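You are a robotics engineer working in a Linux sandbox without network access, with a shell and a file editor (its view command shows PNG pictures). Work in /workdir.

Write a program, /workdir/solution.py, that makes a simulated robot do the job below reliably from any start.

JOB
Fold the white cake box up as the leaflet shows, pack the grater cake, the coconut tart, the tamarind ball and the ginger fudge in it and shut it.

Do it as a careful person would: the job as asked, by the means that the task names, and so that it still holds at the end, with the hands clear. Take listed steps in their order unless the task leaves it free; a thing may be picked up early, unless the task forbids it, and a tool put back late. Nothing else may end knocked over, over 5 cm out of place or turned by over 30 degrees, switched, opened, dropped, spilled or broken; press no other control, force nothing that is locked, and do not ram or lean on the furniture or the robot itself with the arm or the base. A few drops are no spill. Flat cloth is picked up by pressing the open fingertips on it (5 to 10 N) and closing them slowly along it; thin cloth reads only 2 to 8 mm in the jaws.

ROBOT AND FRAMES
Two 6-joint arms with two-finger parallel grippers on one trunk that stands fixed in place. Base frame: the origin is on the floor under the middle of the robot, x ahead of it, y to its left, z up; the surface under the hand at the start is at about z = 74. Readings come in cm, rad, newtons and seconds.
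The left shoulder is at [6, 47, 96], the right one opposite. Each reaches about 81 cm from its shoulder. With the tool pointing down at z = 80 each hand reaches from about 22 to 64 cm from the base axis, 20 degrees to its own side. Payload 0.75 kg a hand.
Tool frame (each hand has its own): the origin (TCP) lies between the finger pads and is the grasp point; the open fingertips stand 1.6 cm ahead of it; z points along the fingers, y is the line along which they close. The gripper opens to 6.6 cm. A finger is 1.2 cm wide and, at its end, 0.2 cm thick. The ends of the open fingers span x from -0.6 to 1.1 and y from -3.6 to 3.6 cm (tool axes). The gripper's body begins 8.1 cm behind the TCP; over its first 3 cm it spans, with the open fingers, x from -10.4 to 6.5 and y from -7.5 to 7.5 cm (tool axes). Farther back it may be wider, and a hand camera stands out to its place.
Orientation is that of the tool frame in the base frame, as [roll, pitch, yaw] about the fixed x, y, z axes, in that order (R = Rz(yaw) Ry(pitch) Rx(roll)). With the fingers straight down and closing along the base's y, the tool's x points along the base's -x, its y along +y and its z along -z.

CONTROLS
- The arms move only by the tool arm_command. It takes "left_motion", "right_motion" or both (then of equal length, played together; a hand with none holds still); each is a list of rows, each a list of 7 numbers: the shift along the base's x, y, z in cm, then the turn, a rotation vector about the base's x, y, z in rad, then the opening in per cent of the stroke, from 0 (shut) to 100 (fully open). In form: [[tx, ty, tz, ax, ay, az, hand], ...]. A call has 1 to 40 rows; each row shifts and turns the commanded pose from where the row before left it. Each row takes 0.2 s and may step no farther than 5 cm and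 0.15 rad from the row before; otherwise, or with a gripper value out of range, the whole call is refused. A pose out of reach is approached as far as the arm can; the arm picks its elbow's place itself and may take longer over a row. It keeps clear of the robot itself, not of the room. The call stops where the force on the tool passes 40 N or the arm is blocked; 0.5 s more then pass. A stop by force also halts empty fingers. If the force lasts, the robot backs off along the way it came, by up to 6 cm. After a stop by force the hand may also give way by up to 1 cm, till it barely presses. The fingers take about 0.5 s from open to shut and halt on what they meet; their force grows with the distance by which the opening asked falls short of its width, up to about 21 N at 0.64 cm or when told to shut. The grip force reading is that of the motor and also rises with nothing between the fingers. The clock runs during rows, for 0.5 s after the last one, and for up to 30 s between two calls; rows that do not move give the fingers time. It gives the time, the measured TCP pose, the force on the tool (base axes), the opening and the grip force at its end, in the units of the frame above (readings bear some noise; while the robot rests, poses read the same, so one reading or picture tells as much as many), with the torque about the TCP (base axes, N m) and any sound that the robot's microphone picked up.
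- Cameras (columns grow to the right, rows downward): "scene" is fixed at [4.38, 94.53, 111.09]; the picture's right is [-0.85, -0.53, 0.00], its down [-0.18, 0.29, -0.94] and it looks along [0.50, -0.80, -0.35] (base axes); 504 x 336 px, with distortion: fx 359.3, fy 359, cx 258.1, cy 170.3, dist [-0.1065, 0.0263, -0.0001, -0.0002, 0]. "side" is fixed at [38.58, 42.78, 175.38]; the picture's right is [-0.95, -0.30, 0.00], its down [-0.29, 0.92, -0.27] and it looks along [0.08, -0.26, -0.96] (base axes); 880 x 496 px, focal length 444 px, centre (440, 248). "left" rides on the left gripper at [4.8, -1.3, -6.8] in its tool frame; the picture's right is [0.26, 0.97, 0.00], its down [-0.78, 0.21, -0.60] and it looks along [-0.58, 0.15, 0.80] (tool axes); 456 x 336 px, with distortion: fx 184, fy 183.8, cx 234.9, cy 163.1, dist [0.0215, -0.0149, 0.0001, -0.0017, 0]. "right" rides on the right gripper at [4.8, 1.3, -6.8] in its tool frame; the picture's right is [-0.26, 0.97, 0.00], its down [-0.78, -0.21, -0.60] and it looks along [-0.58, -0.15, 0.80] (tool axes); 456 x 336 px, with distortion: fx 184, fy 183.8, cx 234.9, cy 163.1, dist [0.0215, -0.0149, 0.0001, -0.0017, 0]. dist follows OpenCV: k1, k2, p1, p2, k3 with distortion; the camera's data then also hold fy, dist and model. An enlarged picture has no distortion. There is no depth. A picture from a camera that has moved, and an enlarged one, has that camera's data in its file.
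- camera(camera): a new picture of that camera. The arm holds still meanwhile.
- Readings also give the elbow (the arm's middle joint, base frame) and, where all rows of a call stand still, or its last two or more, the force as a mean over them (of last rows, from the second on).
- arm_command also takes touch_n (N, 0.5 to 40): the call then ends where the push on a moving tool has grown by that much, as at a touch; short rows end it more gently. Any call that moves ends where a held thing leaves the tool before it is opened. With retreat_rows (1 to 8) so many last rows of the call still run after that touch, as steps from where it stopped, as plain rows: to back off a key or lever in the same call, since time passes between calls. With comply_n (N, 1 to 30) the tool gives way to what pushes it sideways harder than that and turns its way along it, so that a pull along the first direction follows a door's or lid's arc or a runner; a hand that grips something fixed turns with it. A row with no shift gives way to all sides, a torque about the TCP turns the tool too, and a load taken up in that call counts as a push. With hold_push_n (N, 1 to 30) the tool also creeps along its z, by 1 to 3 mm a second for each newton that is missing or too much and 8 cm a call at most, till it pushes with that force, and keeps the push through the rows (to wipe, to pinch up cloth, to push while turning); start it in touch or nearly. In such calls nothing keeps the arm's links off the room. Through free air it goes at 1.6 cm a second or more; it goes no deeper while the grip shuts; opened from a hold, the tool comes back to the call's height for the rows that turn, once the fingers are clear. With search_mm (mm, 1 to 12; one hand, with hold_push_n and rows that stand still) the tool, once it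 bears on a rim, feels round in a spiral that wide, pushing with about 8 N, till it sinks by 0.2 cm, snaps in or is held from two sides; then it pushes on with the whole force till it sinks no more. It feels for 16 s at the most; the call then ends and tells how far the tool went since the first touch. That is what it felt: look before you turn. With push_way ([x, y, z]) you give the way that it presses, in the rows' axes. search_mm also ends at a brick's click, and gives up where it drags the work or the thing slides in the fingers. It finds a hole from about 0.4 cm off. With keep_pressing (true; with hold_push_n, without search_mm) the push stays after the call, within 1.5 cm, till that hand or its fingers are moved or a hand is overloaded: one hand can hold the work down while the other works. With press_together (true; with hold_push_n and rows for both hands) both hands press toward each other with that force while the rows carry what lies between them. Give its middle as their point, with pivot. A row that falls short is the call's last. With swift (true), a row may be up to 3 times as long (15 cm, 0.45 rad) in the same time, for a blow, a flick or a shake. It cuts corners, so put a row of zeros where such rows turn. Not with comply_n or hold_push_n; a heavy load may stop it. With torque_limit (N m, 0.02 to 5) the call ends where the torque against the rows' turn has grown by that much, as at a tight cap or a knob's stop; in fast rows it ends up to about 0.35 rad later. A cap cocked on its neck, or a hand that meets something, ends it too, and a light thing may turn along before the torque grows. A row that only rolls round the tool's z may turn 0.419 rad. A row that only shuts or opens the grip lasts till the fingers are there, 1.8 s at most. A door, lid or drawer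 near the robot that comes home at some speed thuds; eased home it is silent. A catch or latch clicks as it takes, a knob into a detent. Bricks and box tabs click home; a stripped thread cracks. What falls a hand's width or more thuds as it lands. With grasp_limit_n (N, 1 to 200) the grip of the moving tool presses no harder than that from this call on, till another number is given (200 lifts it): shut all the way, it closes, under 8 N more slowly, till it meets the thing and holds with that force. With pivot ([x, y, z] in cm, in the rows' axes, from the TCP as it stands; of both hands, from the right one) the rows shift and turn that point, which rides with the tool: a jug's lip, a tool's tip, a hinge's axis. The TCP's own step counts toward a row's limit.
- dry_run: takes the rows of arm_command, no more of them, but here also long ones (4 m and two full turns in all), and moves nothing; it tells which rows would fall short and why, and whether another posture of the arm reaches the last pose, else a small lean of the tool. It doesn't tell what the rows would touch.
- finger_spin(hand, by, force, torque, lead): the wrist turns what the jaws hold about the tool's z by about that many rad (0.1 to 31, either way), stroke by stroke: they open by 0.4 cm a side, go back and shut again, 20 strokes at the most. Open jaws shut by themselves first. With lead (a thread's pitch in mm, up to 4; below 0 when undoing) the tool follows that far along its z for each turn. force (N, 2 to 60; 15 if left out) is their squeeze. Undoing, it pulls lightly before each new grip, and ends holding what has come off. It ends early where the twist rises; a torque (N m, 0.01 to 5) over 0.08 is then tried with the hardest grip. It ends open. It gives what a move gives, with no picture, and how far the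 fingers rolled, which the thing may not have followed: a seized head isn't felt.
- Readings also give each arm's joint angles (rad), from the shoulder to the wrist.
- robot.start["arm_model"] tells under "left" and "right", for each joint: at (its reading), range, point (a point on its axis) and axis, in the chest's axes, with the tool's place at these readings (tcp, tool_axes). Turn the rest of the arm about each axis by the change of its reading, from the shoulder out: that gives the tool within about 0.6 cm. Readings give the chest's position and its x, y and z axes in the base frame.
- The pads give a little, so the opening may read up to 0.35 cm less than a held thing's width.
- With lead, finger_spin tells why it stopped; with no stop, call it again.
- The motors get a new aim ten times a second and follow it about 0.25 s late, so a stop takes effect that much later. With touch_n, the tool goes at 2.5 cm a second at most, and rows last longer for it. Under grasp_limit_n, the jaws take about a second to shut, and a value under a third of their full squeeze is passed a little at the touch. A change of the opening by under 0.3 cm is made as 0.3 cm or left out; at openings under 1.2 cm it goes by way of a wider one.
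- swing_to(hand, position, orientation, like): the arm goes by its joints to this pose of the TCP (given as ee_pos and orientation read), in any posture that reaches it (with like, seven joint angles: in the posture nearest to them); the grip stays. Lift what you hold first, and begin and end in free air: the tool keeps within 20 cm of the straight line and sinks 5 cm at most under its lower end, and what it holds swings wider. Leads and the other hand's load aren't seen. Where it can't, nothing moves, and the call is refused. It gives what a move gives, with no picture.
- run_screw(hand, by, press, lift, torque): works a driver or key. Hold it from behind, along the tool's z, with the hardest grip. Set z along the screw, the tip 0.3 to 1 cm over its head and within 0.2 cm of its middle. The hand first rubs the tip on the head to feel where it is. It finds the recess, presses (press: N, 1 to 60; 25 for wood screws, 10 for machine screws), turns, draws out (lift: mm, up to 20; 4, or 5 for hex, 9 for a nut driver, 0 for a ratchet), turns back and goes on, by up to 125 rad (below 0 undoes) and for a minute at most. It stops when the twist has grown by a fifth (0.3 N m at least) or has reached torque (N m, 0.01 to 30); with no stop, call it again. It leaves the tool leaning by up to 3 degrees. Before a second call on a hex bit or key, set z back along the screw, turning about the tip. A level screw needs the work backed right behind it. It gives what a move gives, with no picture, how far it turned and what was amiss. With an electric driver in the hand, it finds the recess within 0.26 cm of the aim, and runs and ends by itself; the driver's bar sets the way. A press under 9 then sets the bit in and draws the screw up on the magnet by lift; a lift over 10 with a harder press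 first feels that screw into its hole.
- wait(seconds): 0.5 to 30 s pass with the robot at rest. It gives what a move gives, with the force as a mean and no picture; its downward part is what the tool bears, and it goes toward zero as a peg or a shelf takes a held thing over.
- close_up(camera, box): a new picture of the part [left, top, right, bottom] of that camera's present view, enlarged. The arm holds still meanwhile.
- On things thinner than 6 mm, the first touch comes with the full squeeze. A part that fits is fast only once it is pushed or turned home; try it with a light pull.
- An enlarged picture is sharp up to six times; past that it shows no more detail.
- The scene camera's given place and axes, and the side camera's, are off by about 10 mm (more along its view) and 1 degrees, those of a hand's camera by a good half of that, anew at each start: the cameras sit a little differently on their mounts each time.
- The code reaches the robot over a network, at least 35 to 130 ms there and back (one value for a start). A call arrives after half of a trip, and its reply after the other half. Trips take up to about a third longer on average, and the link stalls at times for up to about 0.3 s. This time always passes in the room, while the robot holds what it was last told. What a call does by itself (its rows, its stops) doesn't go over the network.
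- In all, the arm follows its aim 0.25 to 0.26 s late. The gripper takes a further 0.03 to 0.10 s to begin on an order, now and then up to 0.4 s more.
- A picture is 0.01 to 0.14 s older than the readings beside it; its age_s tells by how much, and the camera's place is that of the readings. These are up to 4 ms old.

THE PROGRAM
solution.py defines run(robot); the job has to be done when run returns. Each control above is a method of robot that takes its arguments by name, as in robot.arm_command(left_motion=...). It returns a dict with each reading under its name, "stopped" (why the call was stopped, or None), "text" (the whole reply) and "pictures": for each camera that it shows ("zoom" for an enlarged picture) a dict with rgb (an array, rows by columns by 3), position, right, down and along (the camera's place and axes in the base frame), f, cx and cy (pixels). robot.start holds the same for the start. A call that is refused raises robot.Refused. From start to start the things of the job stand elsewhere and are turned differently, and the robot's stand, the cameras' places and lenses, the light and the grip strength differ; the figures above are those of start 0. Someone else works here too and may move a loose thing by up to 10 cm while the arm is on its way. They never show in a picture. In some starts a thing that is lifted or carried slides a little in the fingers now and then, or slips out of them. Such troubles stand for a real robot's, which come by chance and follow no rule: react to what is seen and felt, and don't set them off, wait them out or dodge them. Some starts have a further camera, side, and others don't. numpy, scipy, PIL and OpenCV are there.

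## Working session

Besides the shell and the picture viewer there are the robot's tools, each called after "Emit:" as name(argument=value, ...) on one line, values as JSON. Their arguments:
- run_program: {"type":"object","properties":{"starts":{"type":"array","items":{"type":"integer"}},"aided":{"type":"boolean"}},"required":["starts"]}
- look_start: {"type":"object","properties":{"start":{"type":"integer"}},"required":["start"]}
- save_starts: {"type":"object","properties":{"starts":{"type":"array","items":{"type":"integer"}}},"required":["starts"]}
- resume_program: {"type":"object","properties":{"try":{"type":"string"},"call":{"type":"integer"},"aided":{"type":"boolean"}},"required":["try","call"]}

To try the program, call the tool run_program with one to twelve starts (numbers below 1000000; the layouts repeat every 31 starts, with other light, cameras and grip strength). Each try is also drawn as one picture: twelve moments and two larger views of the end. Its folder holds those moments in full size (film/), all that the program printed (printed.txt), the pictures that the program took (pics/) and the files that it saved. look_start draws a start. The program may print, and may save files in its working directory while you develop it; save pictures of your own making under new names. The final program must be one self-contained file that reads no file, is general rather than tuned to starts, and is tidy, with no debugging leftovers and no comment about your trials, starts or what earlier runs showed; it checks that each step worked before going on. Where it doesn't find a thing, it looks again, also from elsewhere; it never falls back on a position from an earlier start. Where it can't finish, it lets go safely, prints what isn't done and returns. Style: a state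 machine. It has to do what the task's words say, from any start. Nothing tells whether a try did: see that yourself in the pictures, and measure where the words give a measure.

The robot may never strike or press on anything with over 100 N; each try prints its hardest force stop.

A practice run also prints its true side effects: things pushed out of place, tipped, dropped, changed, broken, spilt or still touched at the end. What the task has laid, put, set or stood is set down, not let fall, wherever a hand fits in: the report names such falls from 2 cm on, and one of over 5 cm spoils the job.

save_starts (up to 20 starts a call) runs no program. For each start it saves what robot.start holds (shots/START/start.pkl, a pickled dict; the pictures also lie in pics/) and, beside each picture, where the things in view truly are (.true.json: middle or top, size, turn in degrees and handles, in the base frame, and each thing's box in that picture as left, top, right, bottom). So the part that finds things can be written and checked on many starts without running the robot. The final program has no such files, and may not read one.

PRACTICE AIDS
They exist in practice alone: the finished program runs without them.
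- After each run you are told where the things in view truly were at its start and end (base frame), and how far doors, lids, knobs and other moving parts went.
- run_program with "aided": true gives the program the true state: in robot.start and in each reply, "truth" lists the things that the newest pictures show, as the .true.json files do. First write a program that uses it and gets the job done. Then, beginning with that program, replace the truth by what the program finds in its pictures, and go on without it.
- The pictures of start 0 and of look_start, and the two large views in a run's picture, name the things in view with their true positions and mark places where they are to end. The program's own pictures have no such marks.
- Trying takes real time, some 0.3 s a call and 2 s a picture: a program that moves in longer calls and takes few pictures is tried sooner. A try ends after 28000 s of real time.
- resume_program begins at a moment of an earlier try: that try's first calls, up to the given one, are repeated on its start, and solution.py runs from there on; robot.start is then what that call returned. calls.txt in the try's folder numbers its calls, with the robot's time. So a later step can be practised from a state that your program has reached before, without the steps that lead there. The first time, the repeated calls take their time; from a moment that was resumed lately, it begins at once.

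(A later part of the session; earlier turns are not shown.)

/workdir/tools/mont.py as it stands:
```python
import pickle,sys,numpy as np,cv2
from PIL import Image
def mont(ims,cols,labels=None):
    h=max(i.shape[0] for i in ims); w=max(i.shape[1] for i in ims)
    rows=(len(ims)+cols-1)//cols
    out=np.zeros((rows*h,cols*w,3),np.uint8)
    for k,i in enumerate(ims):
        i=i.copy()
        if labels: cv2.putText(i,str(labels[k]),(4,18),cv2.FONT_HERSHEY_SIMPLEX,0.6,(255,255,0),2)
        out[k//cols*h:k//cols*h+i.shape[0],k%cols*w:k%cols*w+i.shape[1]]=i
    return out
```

View /workdir/view/m_side.png

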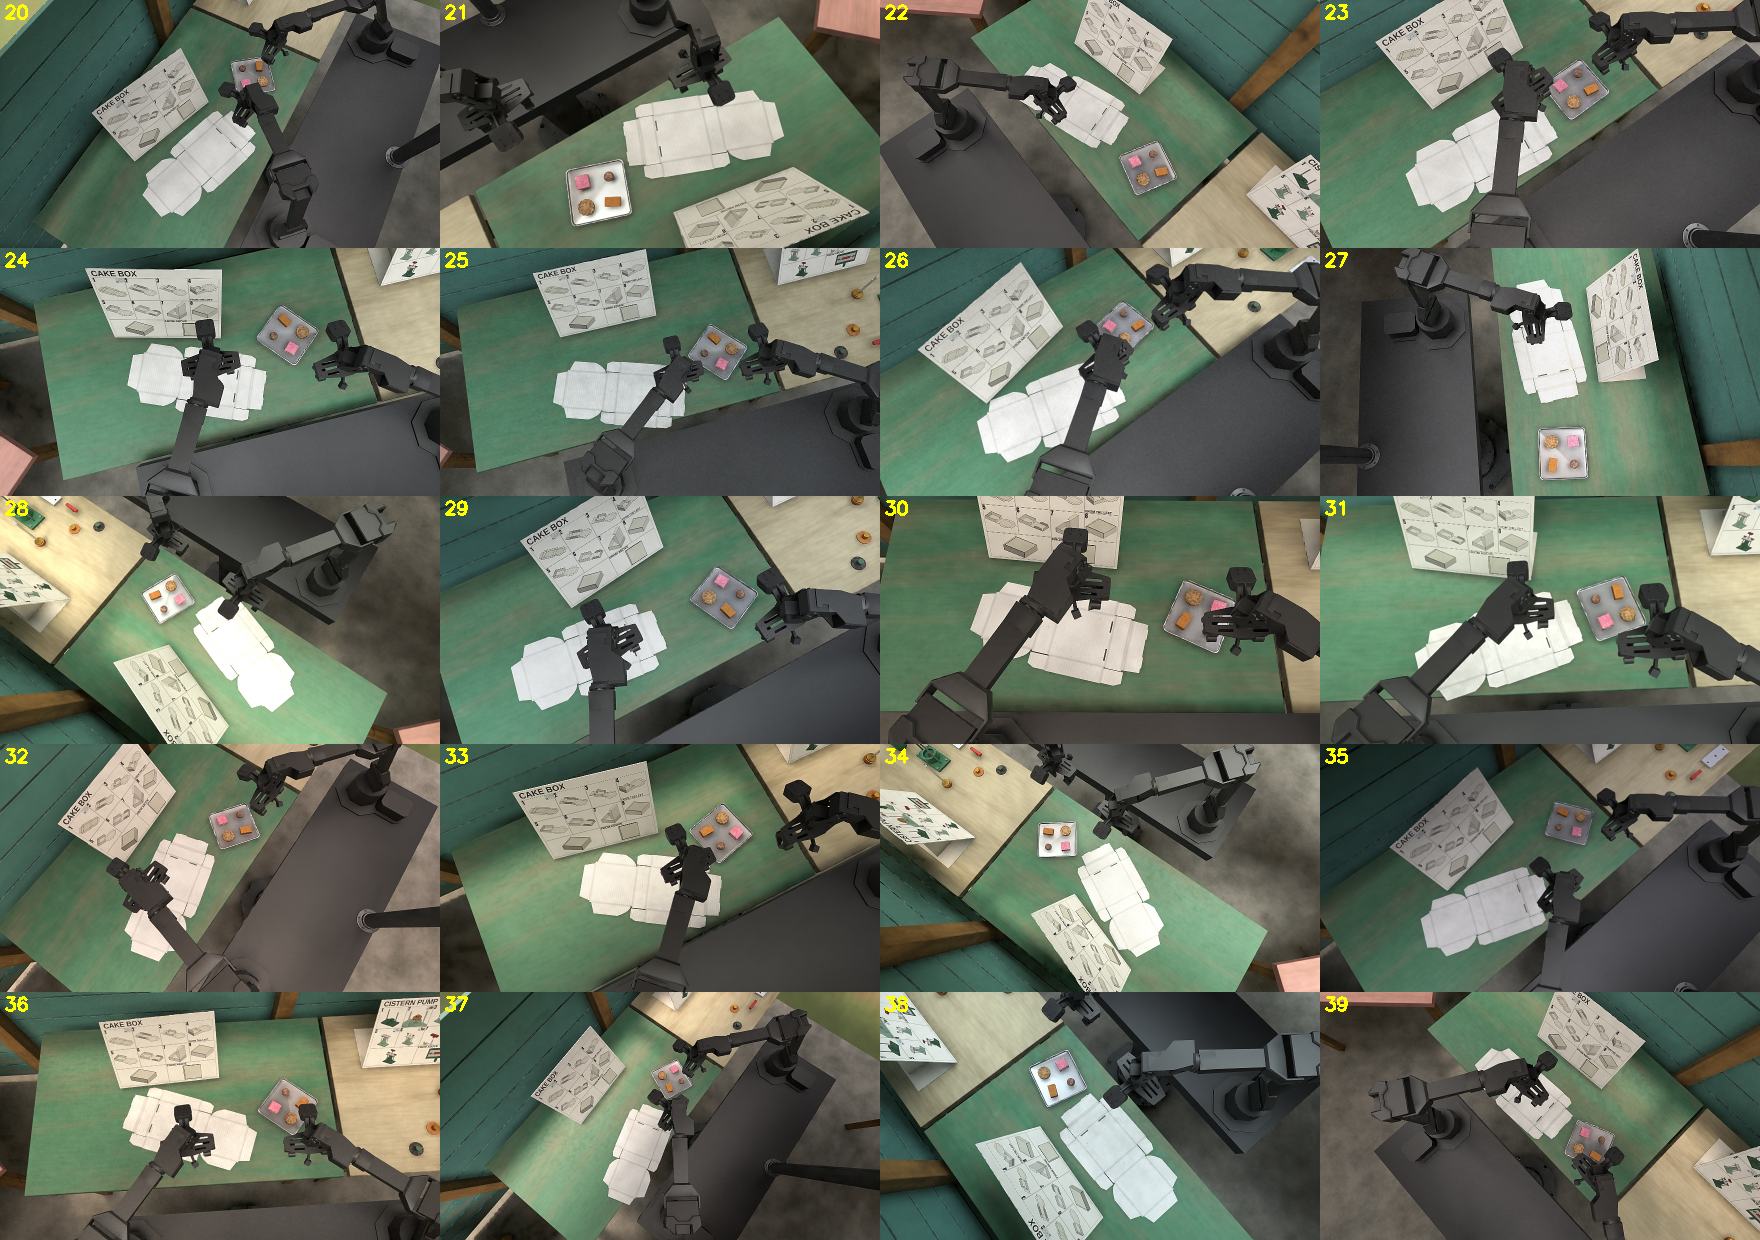

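```bash
cd /workdir; python3 -c "
import sys,os; sys.path.insert(0,'tools')
from mont import *
import json,collections
D=collections.defaultdict(lambda:collections.defaultdict(list))
for i in range(40):
    T={}
    for c in ['side','scene','left','right']:
        for t in json.load(open(f'shots/{i}/pics/000_{c}.true.json'))['things']: T[t['name']]=t
    b=T['white cake box']; a=np.radians(b['yaw']); R=np.array([[np.cos(a),-np.sin(a),0],[np.sin(a),np.cos(a),0],[0,0,1]])
    o=np.array(b['centre']); o[2]=74
    for n,t in T.items():
        if 'white' not in n: continue
        for k in ['centre','pivot','top']:
            if k in t: D[n][k].append(R.T@(np.array(t[k])-o))
        if 'axis' in t: D[n]['axis'].append(R.T@np.array(t['axis']))
        if 'handles' in t: D[n]['handle'].append(R.T@(np.array(t['handles'][0])-o))
        if 'shut_open' in t: D[n]['so'].append(t['shut_open'])
for n,d in D.items():
    print(n,len(d['centre']),{k:np.round(np.mean(v,0),2).tolist() for k,v in d.items() if len(v)})
"
cat > solution.py <<'E'
import numpy as np, pickle
from PIL import Image
def run(robot):
    for i,b in enumerate([[370,210,650,430],[370,230,517,313],[370,300,517,383],[440,230,587,313],[440,300,587,383],[520,270,667,353],[520,340,667,423],[240,130,387,213]]):
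        r=robot.close_up(camera='side',box=b)
    for i,b in enumerate([[400,60,560,200],[440,60,600,200]]):
        pass
E
```

```text
white cake box 40 {'centre': [0.0, 0.0, 0.1]}
white cake box inside 0 {'top': [0.01, 0.17, 0.3]}
white cake box left side 38 {'centre': [-10.61, 0.01, 0.1], 'pivot': [-8.15, 0.0, 0.1], 'axis': [0.0, 1.0, 0.0], 'so': [90.0, 0.0]}
white cake box left front ear 34 {'centre': [-10.6, -11.24, 0.1], 'pivot': [-10.67, -8.31, 0.1], 'axis': [-1.0, 0.0, 0.0], 'handle': [-9.61, -13.52, 0.1], 'so': [90.0, 0.0]}
white cake box front wall 38 {'centre': [0.02, -11.12, 0.1], 'pivot': [0.0, -8.65, 0.1], 'axis': [-1.0, 0.0, 0.0], 'so': [90.0, 0.0]}
white cake box wall top 37 {'centre': [0.0, -13.92, 0.1], 'pivot': [-0.0, -13.56, 0.1], 'axis': [-1.0, 0.0, 0.0], 'so': [90.0, 0.0]}
white cake box left back ear 37 {'centre': [-10.59, 11.07, 0.1], 'pivot': [-10.67, 8.33, 0.1], 'axis': [1.0, -0.0, 0.0], 'handle': [-9.61, 13.17, 0.1], 'so': [90.0, 0.0]}
white cake box inner wall 32 {'centre': [-0.01, -16.66, 0.1], 'pivot': [0.0, -14.24, 0.1], 'axis': [-1.0, 0.0, 0.0], 'handle': [-0.01, -18.28, 0.1], 'so': [90.0, 0.0]}
white cake box back wall 39 {'centre': [0.01, 11.12, 0.1], 'pivot': [0.01, 8.66, 0.1], 'axis': [1.0, -0.0, 0.0], 'so': [90.0, 0.0]}
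white cake box right side 36 {'centre': [10.64, -0.01, 0.1], 'pivot': [8.15, -0.01, 0.1], 'axis': [-0.0, -1.0, 0.0], 'so': [90.0, 0.0]}
white cake box right front ear 29 {'centre': [10.6, -11.26, 0.1], 'pivot': [10.66, -8.34, 0.1], 'axis': [-1.0, 0.0, 0.0], 'handle': [10.17, -13.53, 0.1], 'so': [90.0, 0.0]}
white cake box left lid wing 6 {'centre': [-9.6, 22.07, 0.1], 'pivot': [-7.71, 21.75, 0.1], 'axis': [-0.0, 1.0, 0.0], 'handle': [-11.03, 23.17, 0.1], 'so': [90.0, 0.0]}
white cake box lid 7 {'centre': [-0.06, 21.74, 0.1], 'pivot': [-0.05, 13.59, 0.1], 'axis': [1.0, 0.0, 0.0], 'so': [90.0, 0.0]}
white cake box right back ear 16 {'centre': [10.58, 11.11, 0.1], 'pivot': [10.66, 8.35, 0.1], 'axis': [1.0, 0.0, 0.0], 'handle': [10.16, 13.21, 0.1], 'so': [90.0, 0.0]}
white cake box right lid wing 4 {'centre': [9.5, 22.12, 0.1], 'pivot': [7.6, 21.76, 0.1], 'axis': [0.0, -1.0, 0.0], 'handle': [10.92, 23.21, 0.1], 'so': [90.0, 0.0]}
white cake box lid flap 2 {'centre': [-0.11, 31.88, 0.1], 'pivot': [-0.12, 29.86, 0.1], 'axis': [1.0, 0.0, 0.0], 'handle': [-0.05, 33.18, 0.1], 'so': [90.0, 0.0]}
```

Emit:
run_program(starts=[14], aided=true)

```text
start 14: the program ran to its end; ended at 1 s after 8 calls; force stops 0; side effects: none; picture: runs/004_start14/film.png
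truly, at the start (base frame, cm): white cake box middle [55.5, 33.6, 74.1], turned 9.0 degrees; grater cake middle [49.6, -5.7, 75.5], turned -141.0 degrees; white cake box inside top [55.5, 33.7, 74.3], turned 9.0 degrees; coconut tart middle [43.1, -10.4, 75.4], turned -145.0 degrees; tamarind ball middle [54.4, -12.6, 75.7], turned -145.0 degrees; ginger fudge middle [47.9, -17.2, 75.4], turned -65.0 degrees; cooling tray middle [48.8, -11.5, 74.6], turned -145.0 degrees; white cake box left front ear middle [46.8, 20.8, 74.1], turned to -0.0 degrees (shut 90.0, open 0.0); white cake box left side middle [45.0, 31.9, 74.1], turned to 0.0 degrees (shut 90.0, open 0.0); white cake box inner wall middle [58.2, 17.1, 74.1], turned to 0.0 degrees (shut 90.0, open 0.0); white cake box wall top middle [57.7, 19.8, 74.1], turned to -0.0 degrees (shut 90.0, open 0.0); white cake box front wall middle [57.3, 22.6, 74.1], turned to -0.0 degrees (shut 90.0, open 0.0); white cake box left back ear middle [43.3, 42.8, 74.1], turned to 0.0 degrees (shut 90.0, open 0.0)
truly, at the end (base frame, cm): white cake box middle [55.5, 33.6, 74.1], turned 9.0 degrees; grater cake middle [49.6, -5.7, 75.5], turned -141.0 degrees; white cake box inside top [55.5, 33.7, 74.3], turned 9.0 degrees; coconut tart middle [43.1, -10.4, 75.4], turned -145.0 degrees; tamarind ball middle [54.4, -12.6, 75.7], turned -145.0 degrees; ginger fudge middle [47.9, -17.2, 75.4], turned -65.0 degrees; cooling tray middle [48.8, -11.5, 74.6], turned -145.0 degrees; white cake box left front ear middle [46.8, 20.8, 74.1], turned to -0.0 degrees (shut 90.0, open 0.0); white cake box left side middle [45.0, 31.9, 74.1], turned to 0.0 degrees (shut 90.0, open 0.0); white cake box inner wall middle [58.2, 17.1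, 74.1], turned to 0.0 degrees (shut 90.0, open 0.0); white cake box wall top middle [57.7, 19.8, 74.1], turned to -0.0 degrees (shut 90.0, open 0.0); white cake box front wall middle [57.3, 22.6, 74.1], turned to -0.0 degrees (shut 90.0, open 0.0); white cake box left back ear middle [43.3, 42.8, 74.1], turned to 0.0 degrees (shut 90.0, open 0.0)
truly, parts that move: white cake box left front ear turns from 90 (shut) to 0 (open) degrees: -0 at the start, -0 to -0 on the way, -0 at the end; white cake box left side turns from 90 (shut) to 0 (open) degrees: 0 at the start, 0 to 0 on the way, 0 at the end; white cake box inner wall turns from 90 (shut) to 0 (open) degrees: 0 at the start, 0 to 0 on the way, 0 at the end; white cake box wall top turns from 90 (shut) to 0 (open) degrees: -0 at the start, -0 to -0 on the way, -0 at the end; white cake box front wall turns from 90 (shut) to 0 (open) degrees: -0 at the start, -0 to -0 on the way, -0 at the end; white cake box left back ear turns from 90 (shut) to 0 (open) degrees: 0 at the start, 0 to 0 on the way, 0 at the end
```

```bash
cd /workdir; python3 -c "
import sys,os,glob; sys.path.insert(0,'tools')
from mont import *
import json
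d='runs/004_start14/pics/'
a=np.radians(9.0); R=np.array([[np.cos(a),-np.sin(a),0],[np.sin(a),np.cos(a),0],[0,0,1]]); o=np.array([55.5,33.6,74.0])
s=28
U,V=np.meshgrid(np.arange(-23*s,38*s)/s,np.arange(-16*s,16*s)/s)
P=np.stack([V,U,0*U+0.3],-1)@R.T+o
out=np.zeros(U.shape+(3,),np.uint8)
for k in range(1,8):
    j=json.load(open(d+f'{k:03d}_zoom.json')); im=np.array(Image.open(d+f'{k:03d}_zoom.png').convert('RGB'))
    q=P-j['position']; z=q@j['along']; u=j['f']*(q@j['right'])/z+j['cx']; v=j['f']*(q@j['down'])/z+j['cy']
    w=cv2.remap(im,u.astype('f4'),v.astype('f4'),cv2.INTER_LINEAR); m=(u>2)&(v>2)&(u<im.shape[1]-3)&(v<im.shape[0]-3)
    out[m]=w[m]
out=np.clip(out*1.3,0,255).astype('u1')
Image.fromarray(out).save('view/a.png')
"
```

```text
(no output)
```

View /workdir/view/a.png

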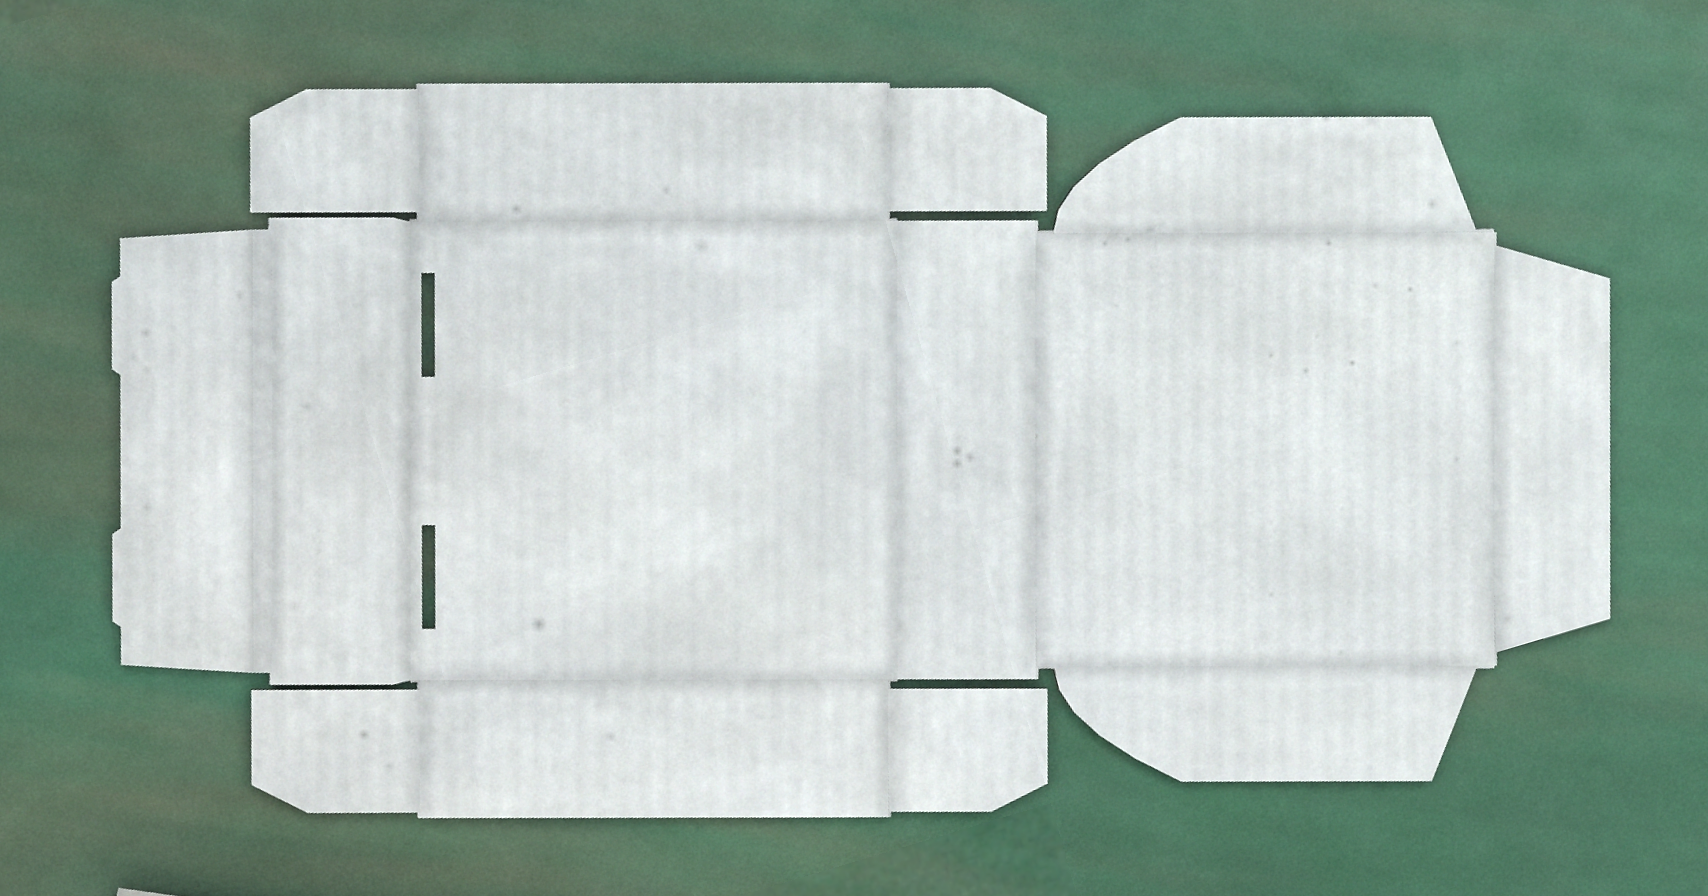

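```bash
cd /workdir; mkdir -p exp; cat > exp/lib.py <<'E'
import numpy as np, pickle, os, time
from scipy.spatial.transform import Rotation as Rot
np.set_printoptions(precision=2,suppress=True,linewidth=200)
def Rz(a): return Rot.from_euler('z',a,degrees=True).as_matrix()
def Rx(a): return Rot.from_euler('x',a,degrees=True).as_matrix()
def Ry(a): return Rot.from_euler('y',a,degrees=True).as_matrix()
DOWN=np.diag([-1.,1,-1])
def proj(c,P):
    q=np.asarray(P,float)-c['position']; z=q@c['along']; x=q@c['right']/z; y=q@c['down']/z
    if 'dist' in c:
        k1,k2,p1,p2,k3=c['dist']; r=x*x+y*y; g=1+k1*r+k2*r*r+k3*r**3
        x,y=x*g+2*p1*x*y+p2*(r+2*x*x), y*g+p1*(r+2*y*y)+2*p2*x*y
    return np.stack([c['f']*x+c['cx'],c.get('fy',c['f'])*y+c['cy']],-1)
class Bot:
    def __init__(s,robot,state=None):
        s.robot=robot; s.r=robot.start; s.cams=dict(robot.start.get('pictures',{})); s.log=[]
        s.cmd={h:s.pose(h) for h in('left','right')}; s.grip={h:min(100,s.r[h+'_width']/6.6*100) for h in s.cmd}
        s.T={}; s.note(robot.start); s.n=0
    def note(s,r):
        for t in r.get('truth',[]): s.T[t['name'].replace('white cake box','box').replace('box ','')]=t
        s.seen=[t['name'].replace('white cake box','box').replace('box ','') for t in r.get('truth',[])]
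        s.log.append({k:v for k,v in r.items() if k!='pictures'})
        for c,p in r.get('pictures',{}).items():
            if c!='zoom': s.cams[c]=p
    def pose(s,h): return np.array(s.r[h+'_ee_pos'],float),Rot.from_euler('xyz',s.r[h+'_orientation']).as_matrix()
    def rows(s,h,way,step=2.0,rstep=0.12):
        p,R=s.cmd[h]; g=s.grip[h]; out=[]
        for w in way:
            q=p if w[0] is None else np.array(w[0],float); Q=R if w[1] is None else w[1]; G=g if len(w)<3 or w[2] is None else w[2]
            rv=Rot.from_matrix(Q@R.T).as_rotvec(); n=int(max(1,np.ceil(np.linalg.norm(q-p)/step),np.ceil(np.linalg.norm(rv)/rstep),w[3] if len(w)>3 else 1))
            for k in range(n): out.append([*((q-p)/n),*(rv/n),g+(G-g)*(k+1)/n])
            p,R,g=q,Q,G
        return out,(p,R),g
    def go(s,left=None,right=None,step=2.0,rstep=0.12,tag='',**kw):
        M={}
        for h,w in(('left',left),('right',right)):
            if w: M[h],s.cmd[h],s.grip[h]=s.rows(h,w,step,rstep)
        n=max(len(m) for m in M.values())
        for h,m in M.items(): m+= [[0]*6+[s.grip[h]]]*(n-len(m))
        for k in range(0,n,40):
            r=s.robot.arm_command(**{h+'_motion':[[float(x) for x in row] for row in m[k:k+40]] for h,m in M.items()},**kw); s.n+=1
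            s.r=r; s.note(r)
            if r['stopped']: break
        for h in M:
            p,R=s.pose(h)
            print(s.n,tag,h,'t',r['time_s'],'p',p,'err',p-s.cmd[h][0],'rerr',np.degrees(Rot.from_matrix(R@s.cmd[h][1].T).as_rotvec()),'F',r[h+'_ft_force'],'w',r[h+'_width'],r[h+'_grasp_force'],r['stopped'] or '')
            if r['stopped']: s.cmd[h]=(p,R)
        return r
    def zoom(s,cam,P,rad):
        c=s.cams[cam]; u=proj(c,P); d=(np.array(P)-c['position'])@c['along']; k=rad*c['f']/d; H,W=c['rgb'].shape[:2]
        b=[u[0]-k*W/H,u[1]-k,u[0]+k*W/H,u[1]+k]
        b=[int(np.clip(b[0],0,W-9)),int(np.clip(b[1],0,H-9)),int(np.clip(b[2],8,W)),int(np.clip(b[3],8,H))]
        r=s.robot.close_up(camera=cam,box=b); s.n+=1; s.note(r); return r['pictures']['zoom']
    def snap(s,cam):
        r=s.robot.camera(camera=cam); s.n+=1; s.note(r); return r['pictures'][cam]
    def angles(s): return {n:s.T[n]['now'] for n in s.seen if 'now' in s.T[n] and abs(s.T[n]['now'])>0.4}
    def box(s):
        b=s.T['box']; return np.array([*b['centre'][:2],74.0]),Rz(b['yaw'])
    def save(s): pickle.dump(s.log,open('log.pkl','wb'))
E
cat > exp/e1.py <<'E'
def run(robot):
    print(os.getcwd(), os.listdir('.'))
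    try: print(os.listdir('/workdir'))
    except Exception as e: print(e)
    b=Bot(robot)
    t=time.time()
    r=b.go(left=[([45,30,85],DOWN,100)]); print(r['text'], r.keys(), r.get('pictures',{}).keys(), time.time()-t)
    b.go(left=[(None,None,100,3)])
    c=b.cams['scene']; v=b.pose('left')[0]-c['position']; a=np.degrees(np.arctan2(v[1],v[0])); print(a)
    for yaw,g in((a+90,100),(a,100),(a,0)):
        b.go(left=[([45,30,100],Rz(yaw)@DOWN,g,4)])
        p=b.pose('left')[0]
        b.zoom('scene',p+[0,0,7],14); b.zoom('scene',p+[0,0,3],6); b.snap('left')
    b.go(left=[([45,30,100],Rz(-60)@Ry(-90)@DOWN,0,4)])
    p=b.pose('left')[0]
    b.zoom('side',p,12)
    b.go(left=[([45,30,100],Rz(-60)@Ry(-90)@DOWN,100,4)])
    b.zoom('side',p,12)
    b.go(left=[([45,30,100],Rz(-60)@Ry(-90)@Rz(90)@DOWN,100,4)])
    b.zoom('side',p,12)
    print(time.time()-t)
    b.save()
E
cat > mk.sh <<'E'
#!/bin/bash
cat exp/lib.py "$@" > solution.py
E
chmod +x mk.sh; ./mk.sh exp/e1.py
```

```text
(no output)
```

Emit:
run_program(starts=[3], aided=true)

```text
start 3: the program ran to its end; ended at 22 s after 20 calls; force stops 0; side effects: none; picture: runs/005_start3/film.png
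truly, at the start (base frame, cm): white cake box middle [51.9, 30.7, 74.1], turned -27.0 degrees; grater cake middle [50.8, 1.3, 75.5], turned -138.0 degrees; white cake box inside top [52.0, 30.8, 74.3], turned -27.0 degrees; coconut tart middle [44.5, -3.6, 75.4], turned -142.0 degrees; tamarind ball middle [56.0, -5.3, 75.7], turned -142.0 degrees; ginger fudge middle [49.7, -10.2, 75.4], turned -62.0 degrees; white cake box left front ear middle [37.4, 25.5, 74.1], turned to -0.0 degrees (shut 90.0, open 0.0); white cake box inner wall middle [44.3, 15.8, 74.1], turned to 0.0 degrees (shut 90.0, open 0.0); white cake box wall top middle [45.6, 18.3, 74.1], turned to -0.0 degrees (shut 90.0, open 0.0); white cake box front wall middle [46.8, 20.8, 74.1], turned to -0.0 degrees (shut 90.0, open 0.0); cooling tray middle [50.2, -4.5, 74.6], turned -142.0 degrees; white cake box left side middle [42.5, 35.5, 74.1], turned to 0.0 degrees (shut 90.0, open 0.0); white cake box right front ear middle [56.2, 15.8, 74.1], turned to -0.0 degrees (shut 90.0, open 0.0); white cake box right side middle [61.4, 25.8, 74.1], turned to 0.0 degrees (shut 90.0, open 0.0); white cake box left back ear middle [47.6, 45.3, 74.1], turned to 0.0 degrees (shut 90.0, open 0.0); white cake box back wall middle [57.0, 40.5, 74.1], turned to -0.0 degrees (shut 90.0, open 0.0)
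truly, at the end (base frame, cm): white cake box middle [51.9, 30.7, 74.1], turned -27.0 degrees; grater cake middle [50.8, 1.3, 75.5], turned -138.0 degrees; white cake box inside top [52.0, 30.8, 74.3], turned -27.0 degrees; coconut tart middle [44.5, -3.6, 75.4], turned -142.0 degrees; tamarind ball middle [56.0, -5.3, 75.7], turned -142.0 degrees; ginger fudge middle [49.7, -10.2, 75.4], turned -62.0 degrees; white cake box left front ear middle [37.4, 25.5, 74.1], turned to -0.0 degrees (shut 90.0, open 0.0); white cake box left side middle [42.5, 35.5, 74.1], turned to 0.0 degrees (shut 90.0, open 0.0); white cake box front wall middle [46.8, 20.8, 74.1], turned to -0.0 degrees (shut 90.0, open 0.0); white cake box wall top middle [45.6, 18.3, 74.1], turned to -0.0 degrees (shut 90.0, open 0.0); white cake box inner wall middle [44.3, 15.8, 74.1], turned to 0.0 degrees (shut 90.0, open 0.0); white cake box left back ear middle [47.6, 45.3, 74.1], turned to 0.0 degrees (shut 90.0, open 0.0); cooling tray middle [50.2, -4.5, 74.6], turned -142.0 degrees; white cake box right front ear middle [56.2, 15.8, 74.1], turned to -0.0 degrees (shut 90.0, open 0.0); white cake box right side middle [61.4, 25.8, 74.1], turned to 0.0 degrees (shut 90.0, open 0.0); white cake box back wall middle [57.0, 40.5, 74.1], turned to -0.0 degrees (shut 90.0, open 0.0)
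truly, parts that move: white cake box left front ear turns from 90 (shut) to 0 (open) degrees: -0 at the start, -0 to -0 on the way, -0 at the end; white cake box inner wall turns from 90 (shut) to 0 (open) degrees: 0 at the start, 0 to 0 on the way, 0 at the end; white cake box wall top turns from 90 (shut) to 0 (open) degrees: -0 at the start, -0 to -0 on the way, -0 at the end; white cake box front wall turns from 90 (shut) to 0 (open) degrees: -0 at the start, -0 to -0 on the way, -0 at the end; white cake box left side turns from 90 (shut) to 0 (open) degrees: 0 at the start, 0 to 0 on the way, 0 at the end; white cake box right front ear turns from 90 (shut) to 0 (open) degrees: -0 at the start, -0 to -0 on the way, -0 at the end; white cake box right side turns from 90 (shut) to 0 (open) degrees: 0 at the start, 0 to 0 on the way, 0 at the end; white cake box left back ear turns from 90 (shut) to 0 (open) degrees: 0 at the start, 0 to 0 on the way, 0 at the end
/workdir/runs/005_start3 ['.link', 'solution.py', 'printed.txt', 'pics']
['shots', 'solution.py', 'mk.sh', 'tools', 'view', 'pics', 'start0', 'runs', 'exp']
1  left t 3.0 p [44.79 29.81 85.69] err [-0.21 -0.19  0.69] rerr [-0.61 -0.57 -0.09] F [1.1, -1.1, 3.8] w 6.6 0.0 
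time_s: 3.0
left_ee_pos: [44.79, 29.81, 85.69]
left_orientation: [-3.131, 0.01, 3.14]
left_ft_force: [1.1, -1.1, 3.8]
left_wrist_torque: [0.12, 0.26, 0.06]
left_width: 6.6
left_grasp_force: 0.0
left_joint angles: [0.414, 0.384, 0.0, 1.747, 0.007, 0.997, 0.408]
left_elbow: [21.3, 40.29, 121.61]
right_ee_pos: [33.43, -11.7, 98.85]
right_orientation: [-3.131, -0.007, -3.141]
right_ft_force: [-2.4, -1.4, -0.2]
right_wrist_torque: [0.18, -0.11, 0.0]
right_width: 6.6
right_grasp_force: 0.2
right_joint angles: [0.911, 0.323, 0.0, 1.372, 0.0, 1.459, 0.909]
right_elbow: [15.32, -34.99, 122.61]
left joints allow a turn about the tool's z of: [3.316, -2.618]
chest position: [0.0, -0.0, 96.02]
chest axes: [[1.0, 0.0, 0.0], [0.0, 1.0, 0.0], [0.0, 0.0, 1.0]] dict_keys(['stopped', 'text', 'time_s', 'left_ee_pos', 'left_orientation', 'left_ft_force', 'left_wrist_torque', 'left_width', 'left_grasp_force', 'left_joint angles', 'left_elbow', 'right_ee_pos', 'right_orientation', 'right_ft_force', 'right_wrist_torque', 'right_width', 'right_grasp_force', 'right_joint angles', 'right_elbow', "left joints allow a turn about the tool's z of", 'chest position', 'chest axes', 'truth', 'pictures']) dict_keys([]) 0.7344567775726318
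2  left t 4.2 p [44.79 29.82 85.57] err [-0.21 -0.18  0.57] rerr [-0.61 -0.57 -0.09] F [0.9, -0.3, 3.2] w 6.6 0.1 
-70.87708688870738
3  left t 6.4 p [44.9  30.03 98.61] err [-0.1   0.03 -1.39] rerr [ 0.39  1.59 -0.02] F [0.5, -0.2, -4.8] w 6.6 0.0 
7  left t 10.3 p [44.84 29.94 99.49] err [-0.16 -0.06 -0.51] rerr [-0.35  2.22  0.21] F [-3.6, 1.7, -3.7] w 6.6 0.1 
11  left t 12.2 p [44.84 29.89 99.53] err [-0.16 -0.11 -0.47] rerr [-0.45  2.18 -0.03] F [1.1, -1.1, -1.1] w 0.0 25.7 
15  left t 15.9 p [ 44.99  29.89 100.61] err [-0.01 -0.11  0.61] rerr [ 0.19 -0.34 -1.02] F [1.4, -0.6, 4.7] w 0.0 25.8 
17  left t 17.7 p [ 45.    29.98 100.58] err [ 0.   -0.02  0.58] rerr [-0.13 -0.31 -0.91] F [-0.7, 0.1, 4.1] w 6.6 0.2 
19  left t 21.2 p [ 45.08  30.02 100.26] err [0.08 0.02 0.26] rerr [-0.34 -0.07  0.57] F [4.5, 0.6, 1.5] w 6.6 0.0 
9.523030042648315
```

```bash
cd /workdir; cat > tools/show.py <<'E'
import sys,os,glob; sys.path.insert(0,'/workdir/tools')
from mont import *
# usage: show.py run cols gain scale [ids...]
run=sorted(glob.glob('/workdir/runs/%s*'%sys.argv[1]))[-1] if sys.argv[1]!='last' else sorted(glob.glob('/workdir/runs/*'))[-1]
cols=int(sys.argv[2]); gain=float(sys.argv[3]); W=int(sys.argv[4]); ids=sys.argv[5:]
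fs=[f for f in sorted(glob.glob(run+'/pics/*.png')) if not os.path.basename(f).startswith('000')]
if ids:
    sel=[]
    for i in ids:
        if '-' in i and i[0].isdigit():
            a,b=map(int,i.split('-')); sel+=[f for f in fs if a<=int(os.path.basename(f).split('_')[0])<=b]
        elif i.isdigit(): sel+=[f for f in fs if int(os.path.basename(f).split('_')[0])==int(i)]
        else: sel+=[f for f in fs if i in os.path.basename(f)]
    fs=sel
ims=[]
for f in fs:
    im=np.array(Image.open(f).convert('RGB')); k=min(W/im.shape[1],W*0.667/im.shape[0]); im=cv2.resize(im,None,fx=k,fy=k,interpolation=cv2.INTER_AREA if k<1 else cv2.INTER_CUBIC)
    ims.append((255*(im/255.)**(1/gain)).astype('u1'))
Image.fromarray(mont(ims,cols,[os.path.basename(f)[:-4] for f in fs])).save('/workdir/view/a.png'); print(run,len(fs))
E
python3 tools/show.py last 3 1.8 620
```

```text
/workdir/runs/005_start3 12
```

View /workdir/view/a.png

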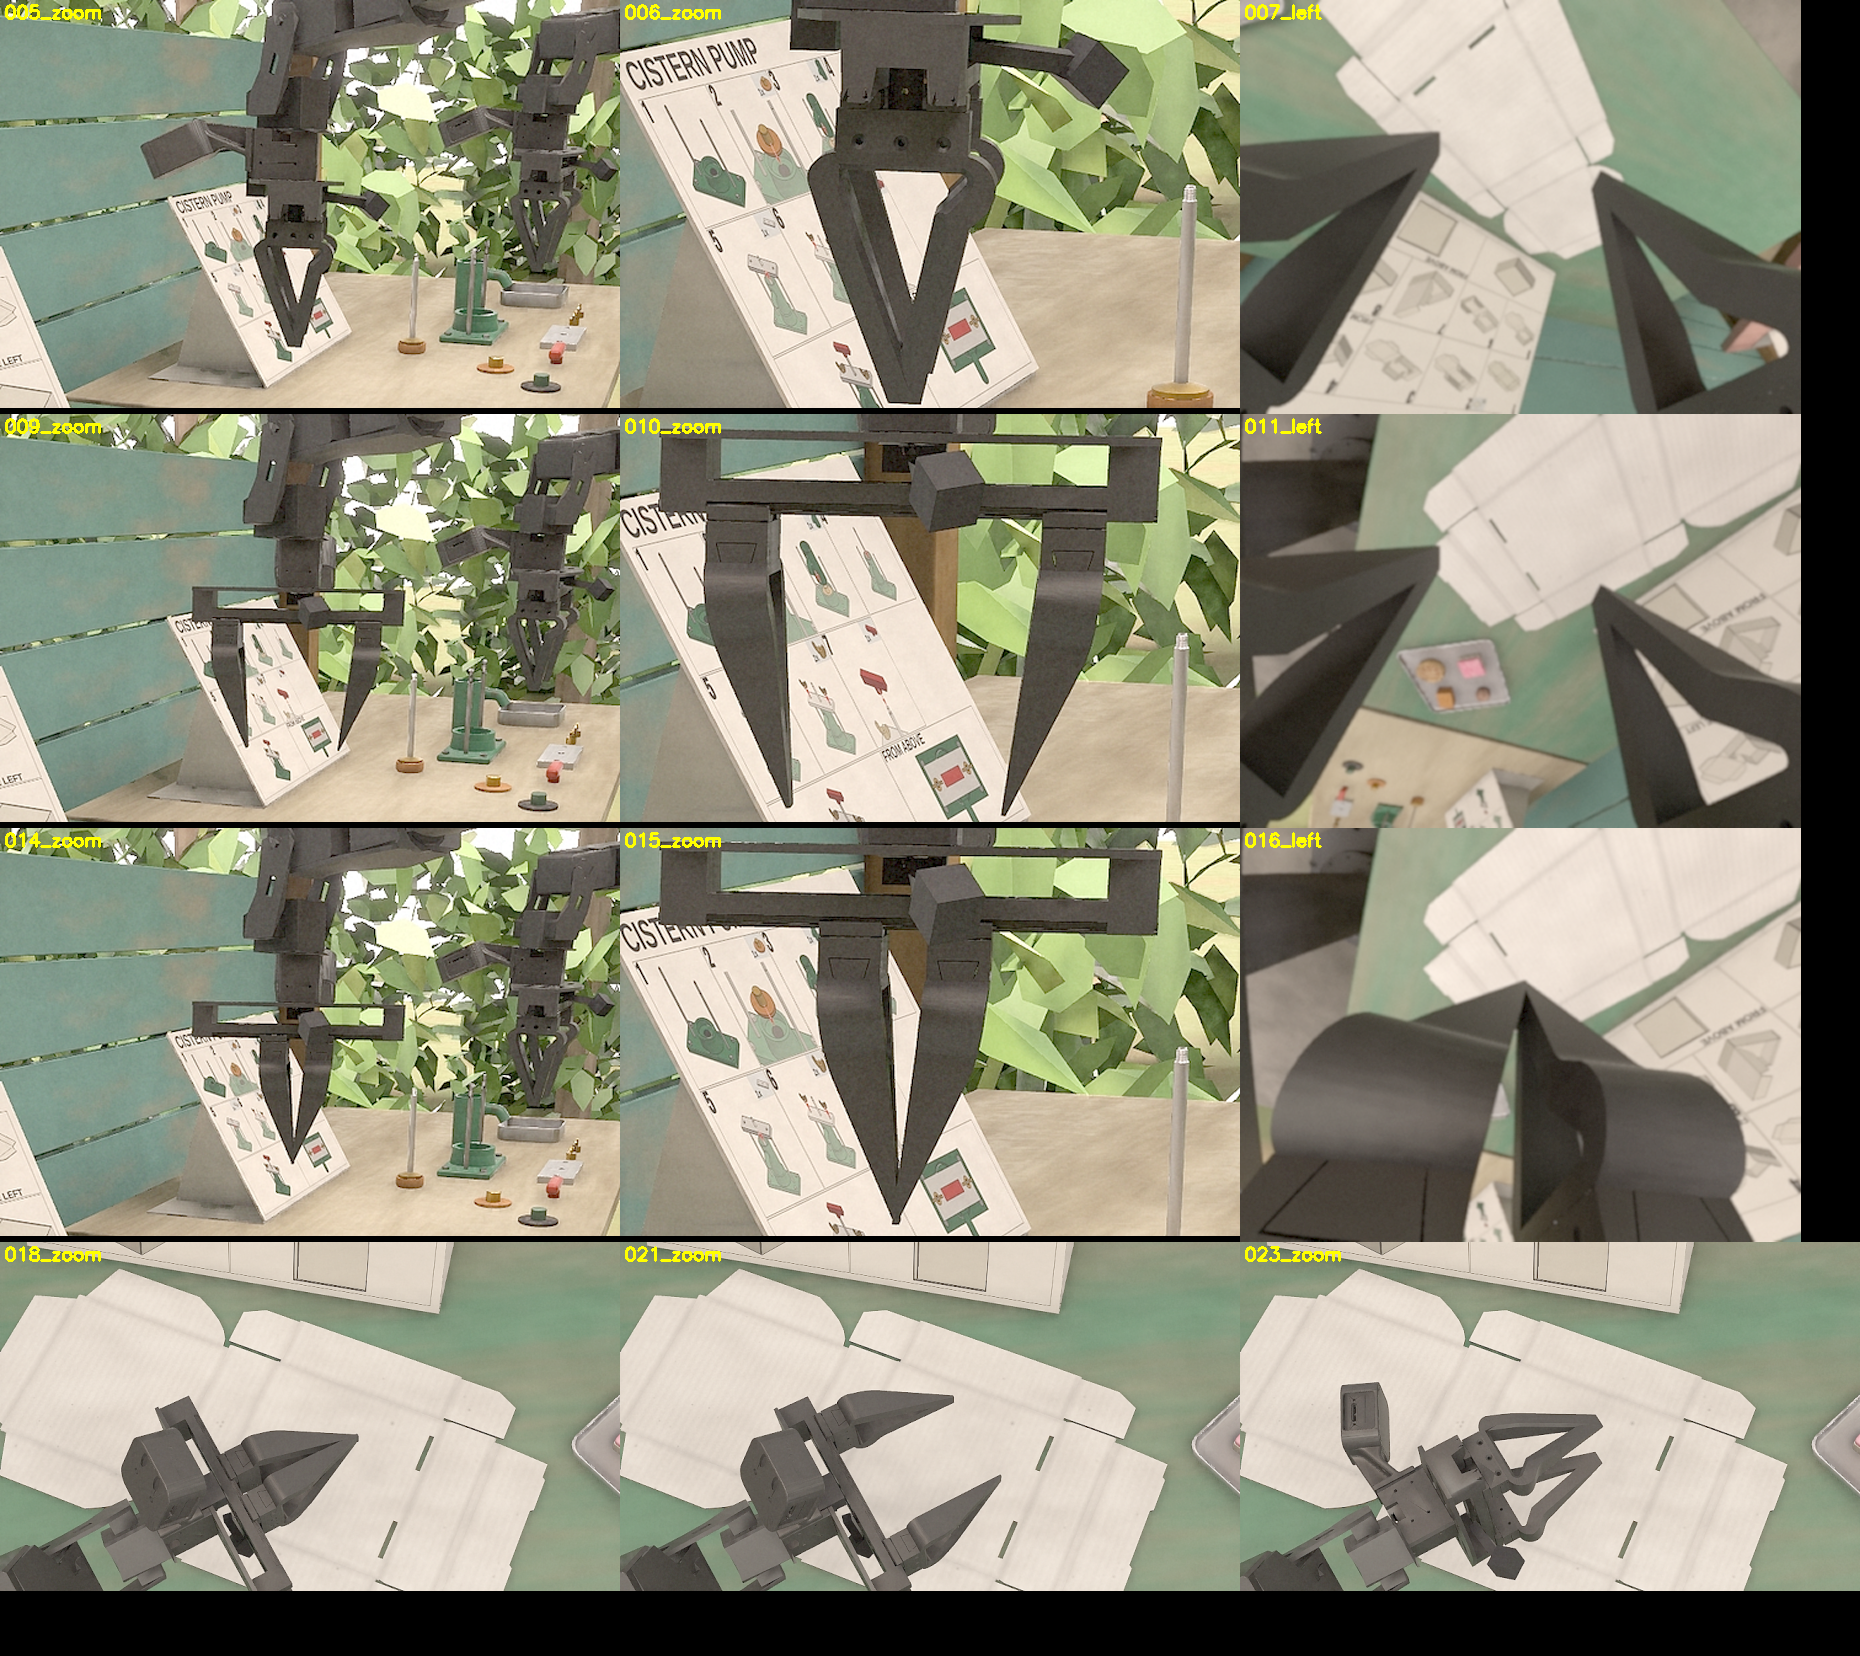

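```bash
cd /workdir; cat > exp/kin.py <<'E'
import numpy as np
from scipy.spatial.transform import Rotation as Rot
class Kin:
    """analytic model; q = six joints"""
    def __init__(s,model,chest=(0,0,96.)):
        idx=[0,1,3,4,5,6]
        s.at=np.array(model['at'])[idx]; s.rng=np.array(model['range'])[idx]
        s.pt=np.array(model['point'])[idx]+chest; s.ax=np.array(model['axis'])[idx]; s.ax/=np.linalg.norm(s.ax,axis=1)[:,None]
        s.tcp=np.array(model['tcp'])+chest; U,_,V=np.linalg.svd(np.array(model['tool_axes']).T); s.R0=U@V
    def fk(s,q,jac=False):
        R=np.eye(3); t=np.zeros(3); A=[];P=[]
        for i in range(6):
            a=R@s.ax[i]; p=R@s.pt[i]+t; A.append(a);P.append(p)
            Q=Rot.from_rotvec(a*(q[i]-s.at[i])).as_matrix(); R=Q@R; t=Q@(t-p)+p
        p=R@s.tcp+t; Rt=R@s.R0
        if jac:
            J=np.array([np.r_[np.cross(A[i],p-P[i]),A[i]] for i in range(6)]).T
            return p,Rt,J,np.array(P)
        return p,Rt
    def ik(s,p,R,q0=None,it=60):
        q=np.array(s.at if q0 is None else q0,float)
        for _ in range(it):
            pp,RR,J,_=s.fk(q,True); e=np.r_[p-pp,20*Rot.from_matrix(R@RR.T).as_rotvec()]; J[3:]*=20
            if np.linalg.norm(e)<0.01: break
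            d=np.linalg.solve(J.T@J+2*np.eye(6),J.T@e); d*=min(1,0.3/np.abs(d).max()); q=np.clip(q+d,s.rng[:,0],s.rng[:,1])
        return q,np.linalg.norm(e)
E
python3 -c "
import sys,pickle; sys.path.insert(0,'exp')
from kin import *
np.set_printoptions(precision=3,suppress=True)
s=pickle.load(open('shots/3/start.pkl','rb'))
L=pickle.load(open('runs/005_start3/log.pkl','rb'))
for h in ['left','right']:
  k=Kin(s['arm_model'][h]); p,R,J,P=k.fk(np.zeros(6),True); print(p,R,P,J[3:].T,sep='\n')
k=Kin(s['arm_model']['left'])
for r in L:
    if 'left_ee_pos' in r:
        q=np.array(r['left_joint angles'])[[0,1,3,4,5,6]]; p,R=k.fk(q); print(q,p-r['left_ee_pos'],np.degrees((Rot.from_matrix(R)*Rot.from_euler('xyz',r['left_orientation']).inv()).as_rotvec()))
"
cat > exp/e2.py <<'E'
def tool(direction,tilt,roll=0):
    # fingers point toward heading `direction` (deg), leaning `tilt` from straight down; roll=0: tool x up, y level
    return Rz(direction)@Ry(-tilt)@Rz(roll)@DOWN
def run(robot):
    b=Bot(robot); o,B=b.box(); yaw=b.T['box']['yaw']
    W=lambda x,y,z:o+B@[x,y,z]
    R=tool(yaw-90,58,90); tip=np.array([0,3.4,1.6]); 
    if (R@tip)[2]>(R@(tip*[1,-1,1]))[2]: tip=tip*[1,-1,1]
    at=lambda x,y,z:W(x,y,z)-R@tip
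    b.go(left=[(at(0,36,15),R,100)],step=3)
    b.go(left=[(at(0,36,2),R,100)])
    b.zoom('scene',W(0,34,2),5);b.zoom('side',W(0,34,2),6)
    for z in (0.5,0,-0.5,-1,-1.5):
        b.go(left=[(at(0,36,z),R,100)],step=.5); print(B.T@(b.pose('left')[0]+b.pose('left')[1]@tip-o))
    b.zoom('scene',W(0,34,2),5);b.zoom('side',W(0,34,2),6)
    for y in (35,34,33,32,31):
        b.go(left=[(at(0,y,z),R,100)],step=.5); print(B.T@(b.pose('left')[0]+b.pose('left')[1]@tip-o))
        b.zoom('scene',W(0,33,2),5); print(b.angles(),b.T['box'])
    b.zoom('side',W(0,25,2),20); print(b.angles(),b.T['box'])
    b.save()
E
./mk.sh exp/e2.py
```

```text
[ 11.939  47.003 175.966]
[[ 1.     0.001 -0.001]
 [-0.001  1.    -0.   ]
 [ 0.001  0.     1.   ]]
[[  6.     47.     91.19 ]
 [  6.     47.     96.   ]
 [ 11.957  46.997 125.996]
 [ 11.954  47.    145.995]
 [ 11.948  47.001 155.994]
 [ 11.948  46.997 166.475]]
[[ 0.  0. -1.]
 [ 0.  1.  0.]
 [ 0.  1.  0.]
 [ 0. -0. -1.]
 [-0.  1.  0.]
 [ 0.  0. -1.]]
[ 11.946 -47.004 175.973]
[[ 1.    -0.001 -0.001]
 [ 0.001  1.     0.   ]
 [ 0.001 -0.     1.   ]]
[[  6.    -47.     91.2  ]
 [  6.    -47.     96.   ]
 [ 11.956 -46.999 125.998]
 [ 11.952 -46.999 145.996]
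 [ 11.95  -47.    156.001]
 [ 11.953 -46.995 166.472]]
[[ 0.  0.  1.]
 [ 0.  1.  0.]
 [ 0.  1. -0.]
 [-0. -0.  1.]
 [ 0.  1. -0.]
 [-0.  0.  1.]]
[0.73  0.209 1.412 0.    1.531 0.726] [-0.002 -0.045  0.05 ] [-0.043 -0.118 -0.089]
[0.414 0.384 1.747 0.007 0.997 0.408] [ 0.034  0.009 -0.012] [-0.016 -0.055  0.012]
[0.414 0.386 1.749 0.007 0.995 0.408] [-0.014  0.02  -0.027] [0.03  0.05  0.013]
[0.408 0.258 1.478 0.005 1.435 0.74 ] [ 0.002  0.054 -0.014] [0.027 0.02  0.009]
[ 0.405  0.257  1.45   0.019  1.47  -0.833] [-0.009 -0.001 -0.013] [ 0.114  0.048 -0.086]
[ 0.403  0.257  1.449  0.023  1.47  -0.836] [ 0.016  0.044 -0.023] [-0.016  0.121  0.117]
[-0.012  0.176  2.314  1.976  1.279 -2.559] [0.014 0.005 0.043] [-0.014 -0.079  0.043]
[-0.014  0.18   2.316  1.979  1.285 -2.56 ] [-0.007 -0.016 -0.005] [-0.028  0.037 -0.01 ]
[-0.009  0.182  2.332  2.011  1.276 -1.009] [-0.016  0.051 -0.037] [0.062 0.068 0.024]
```

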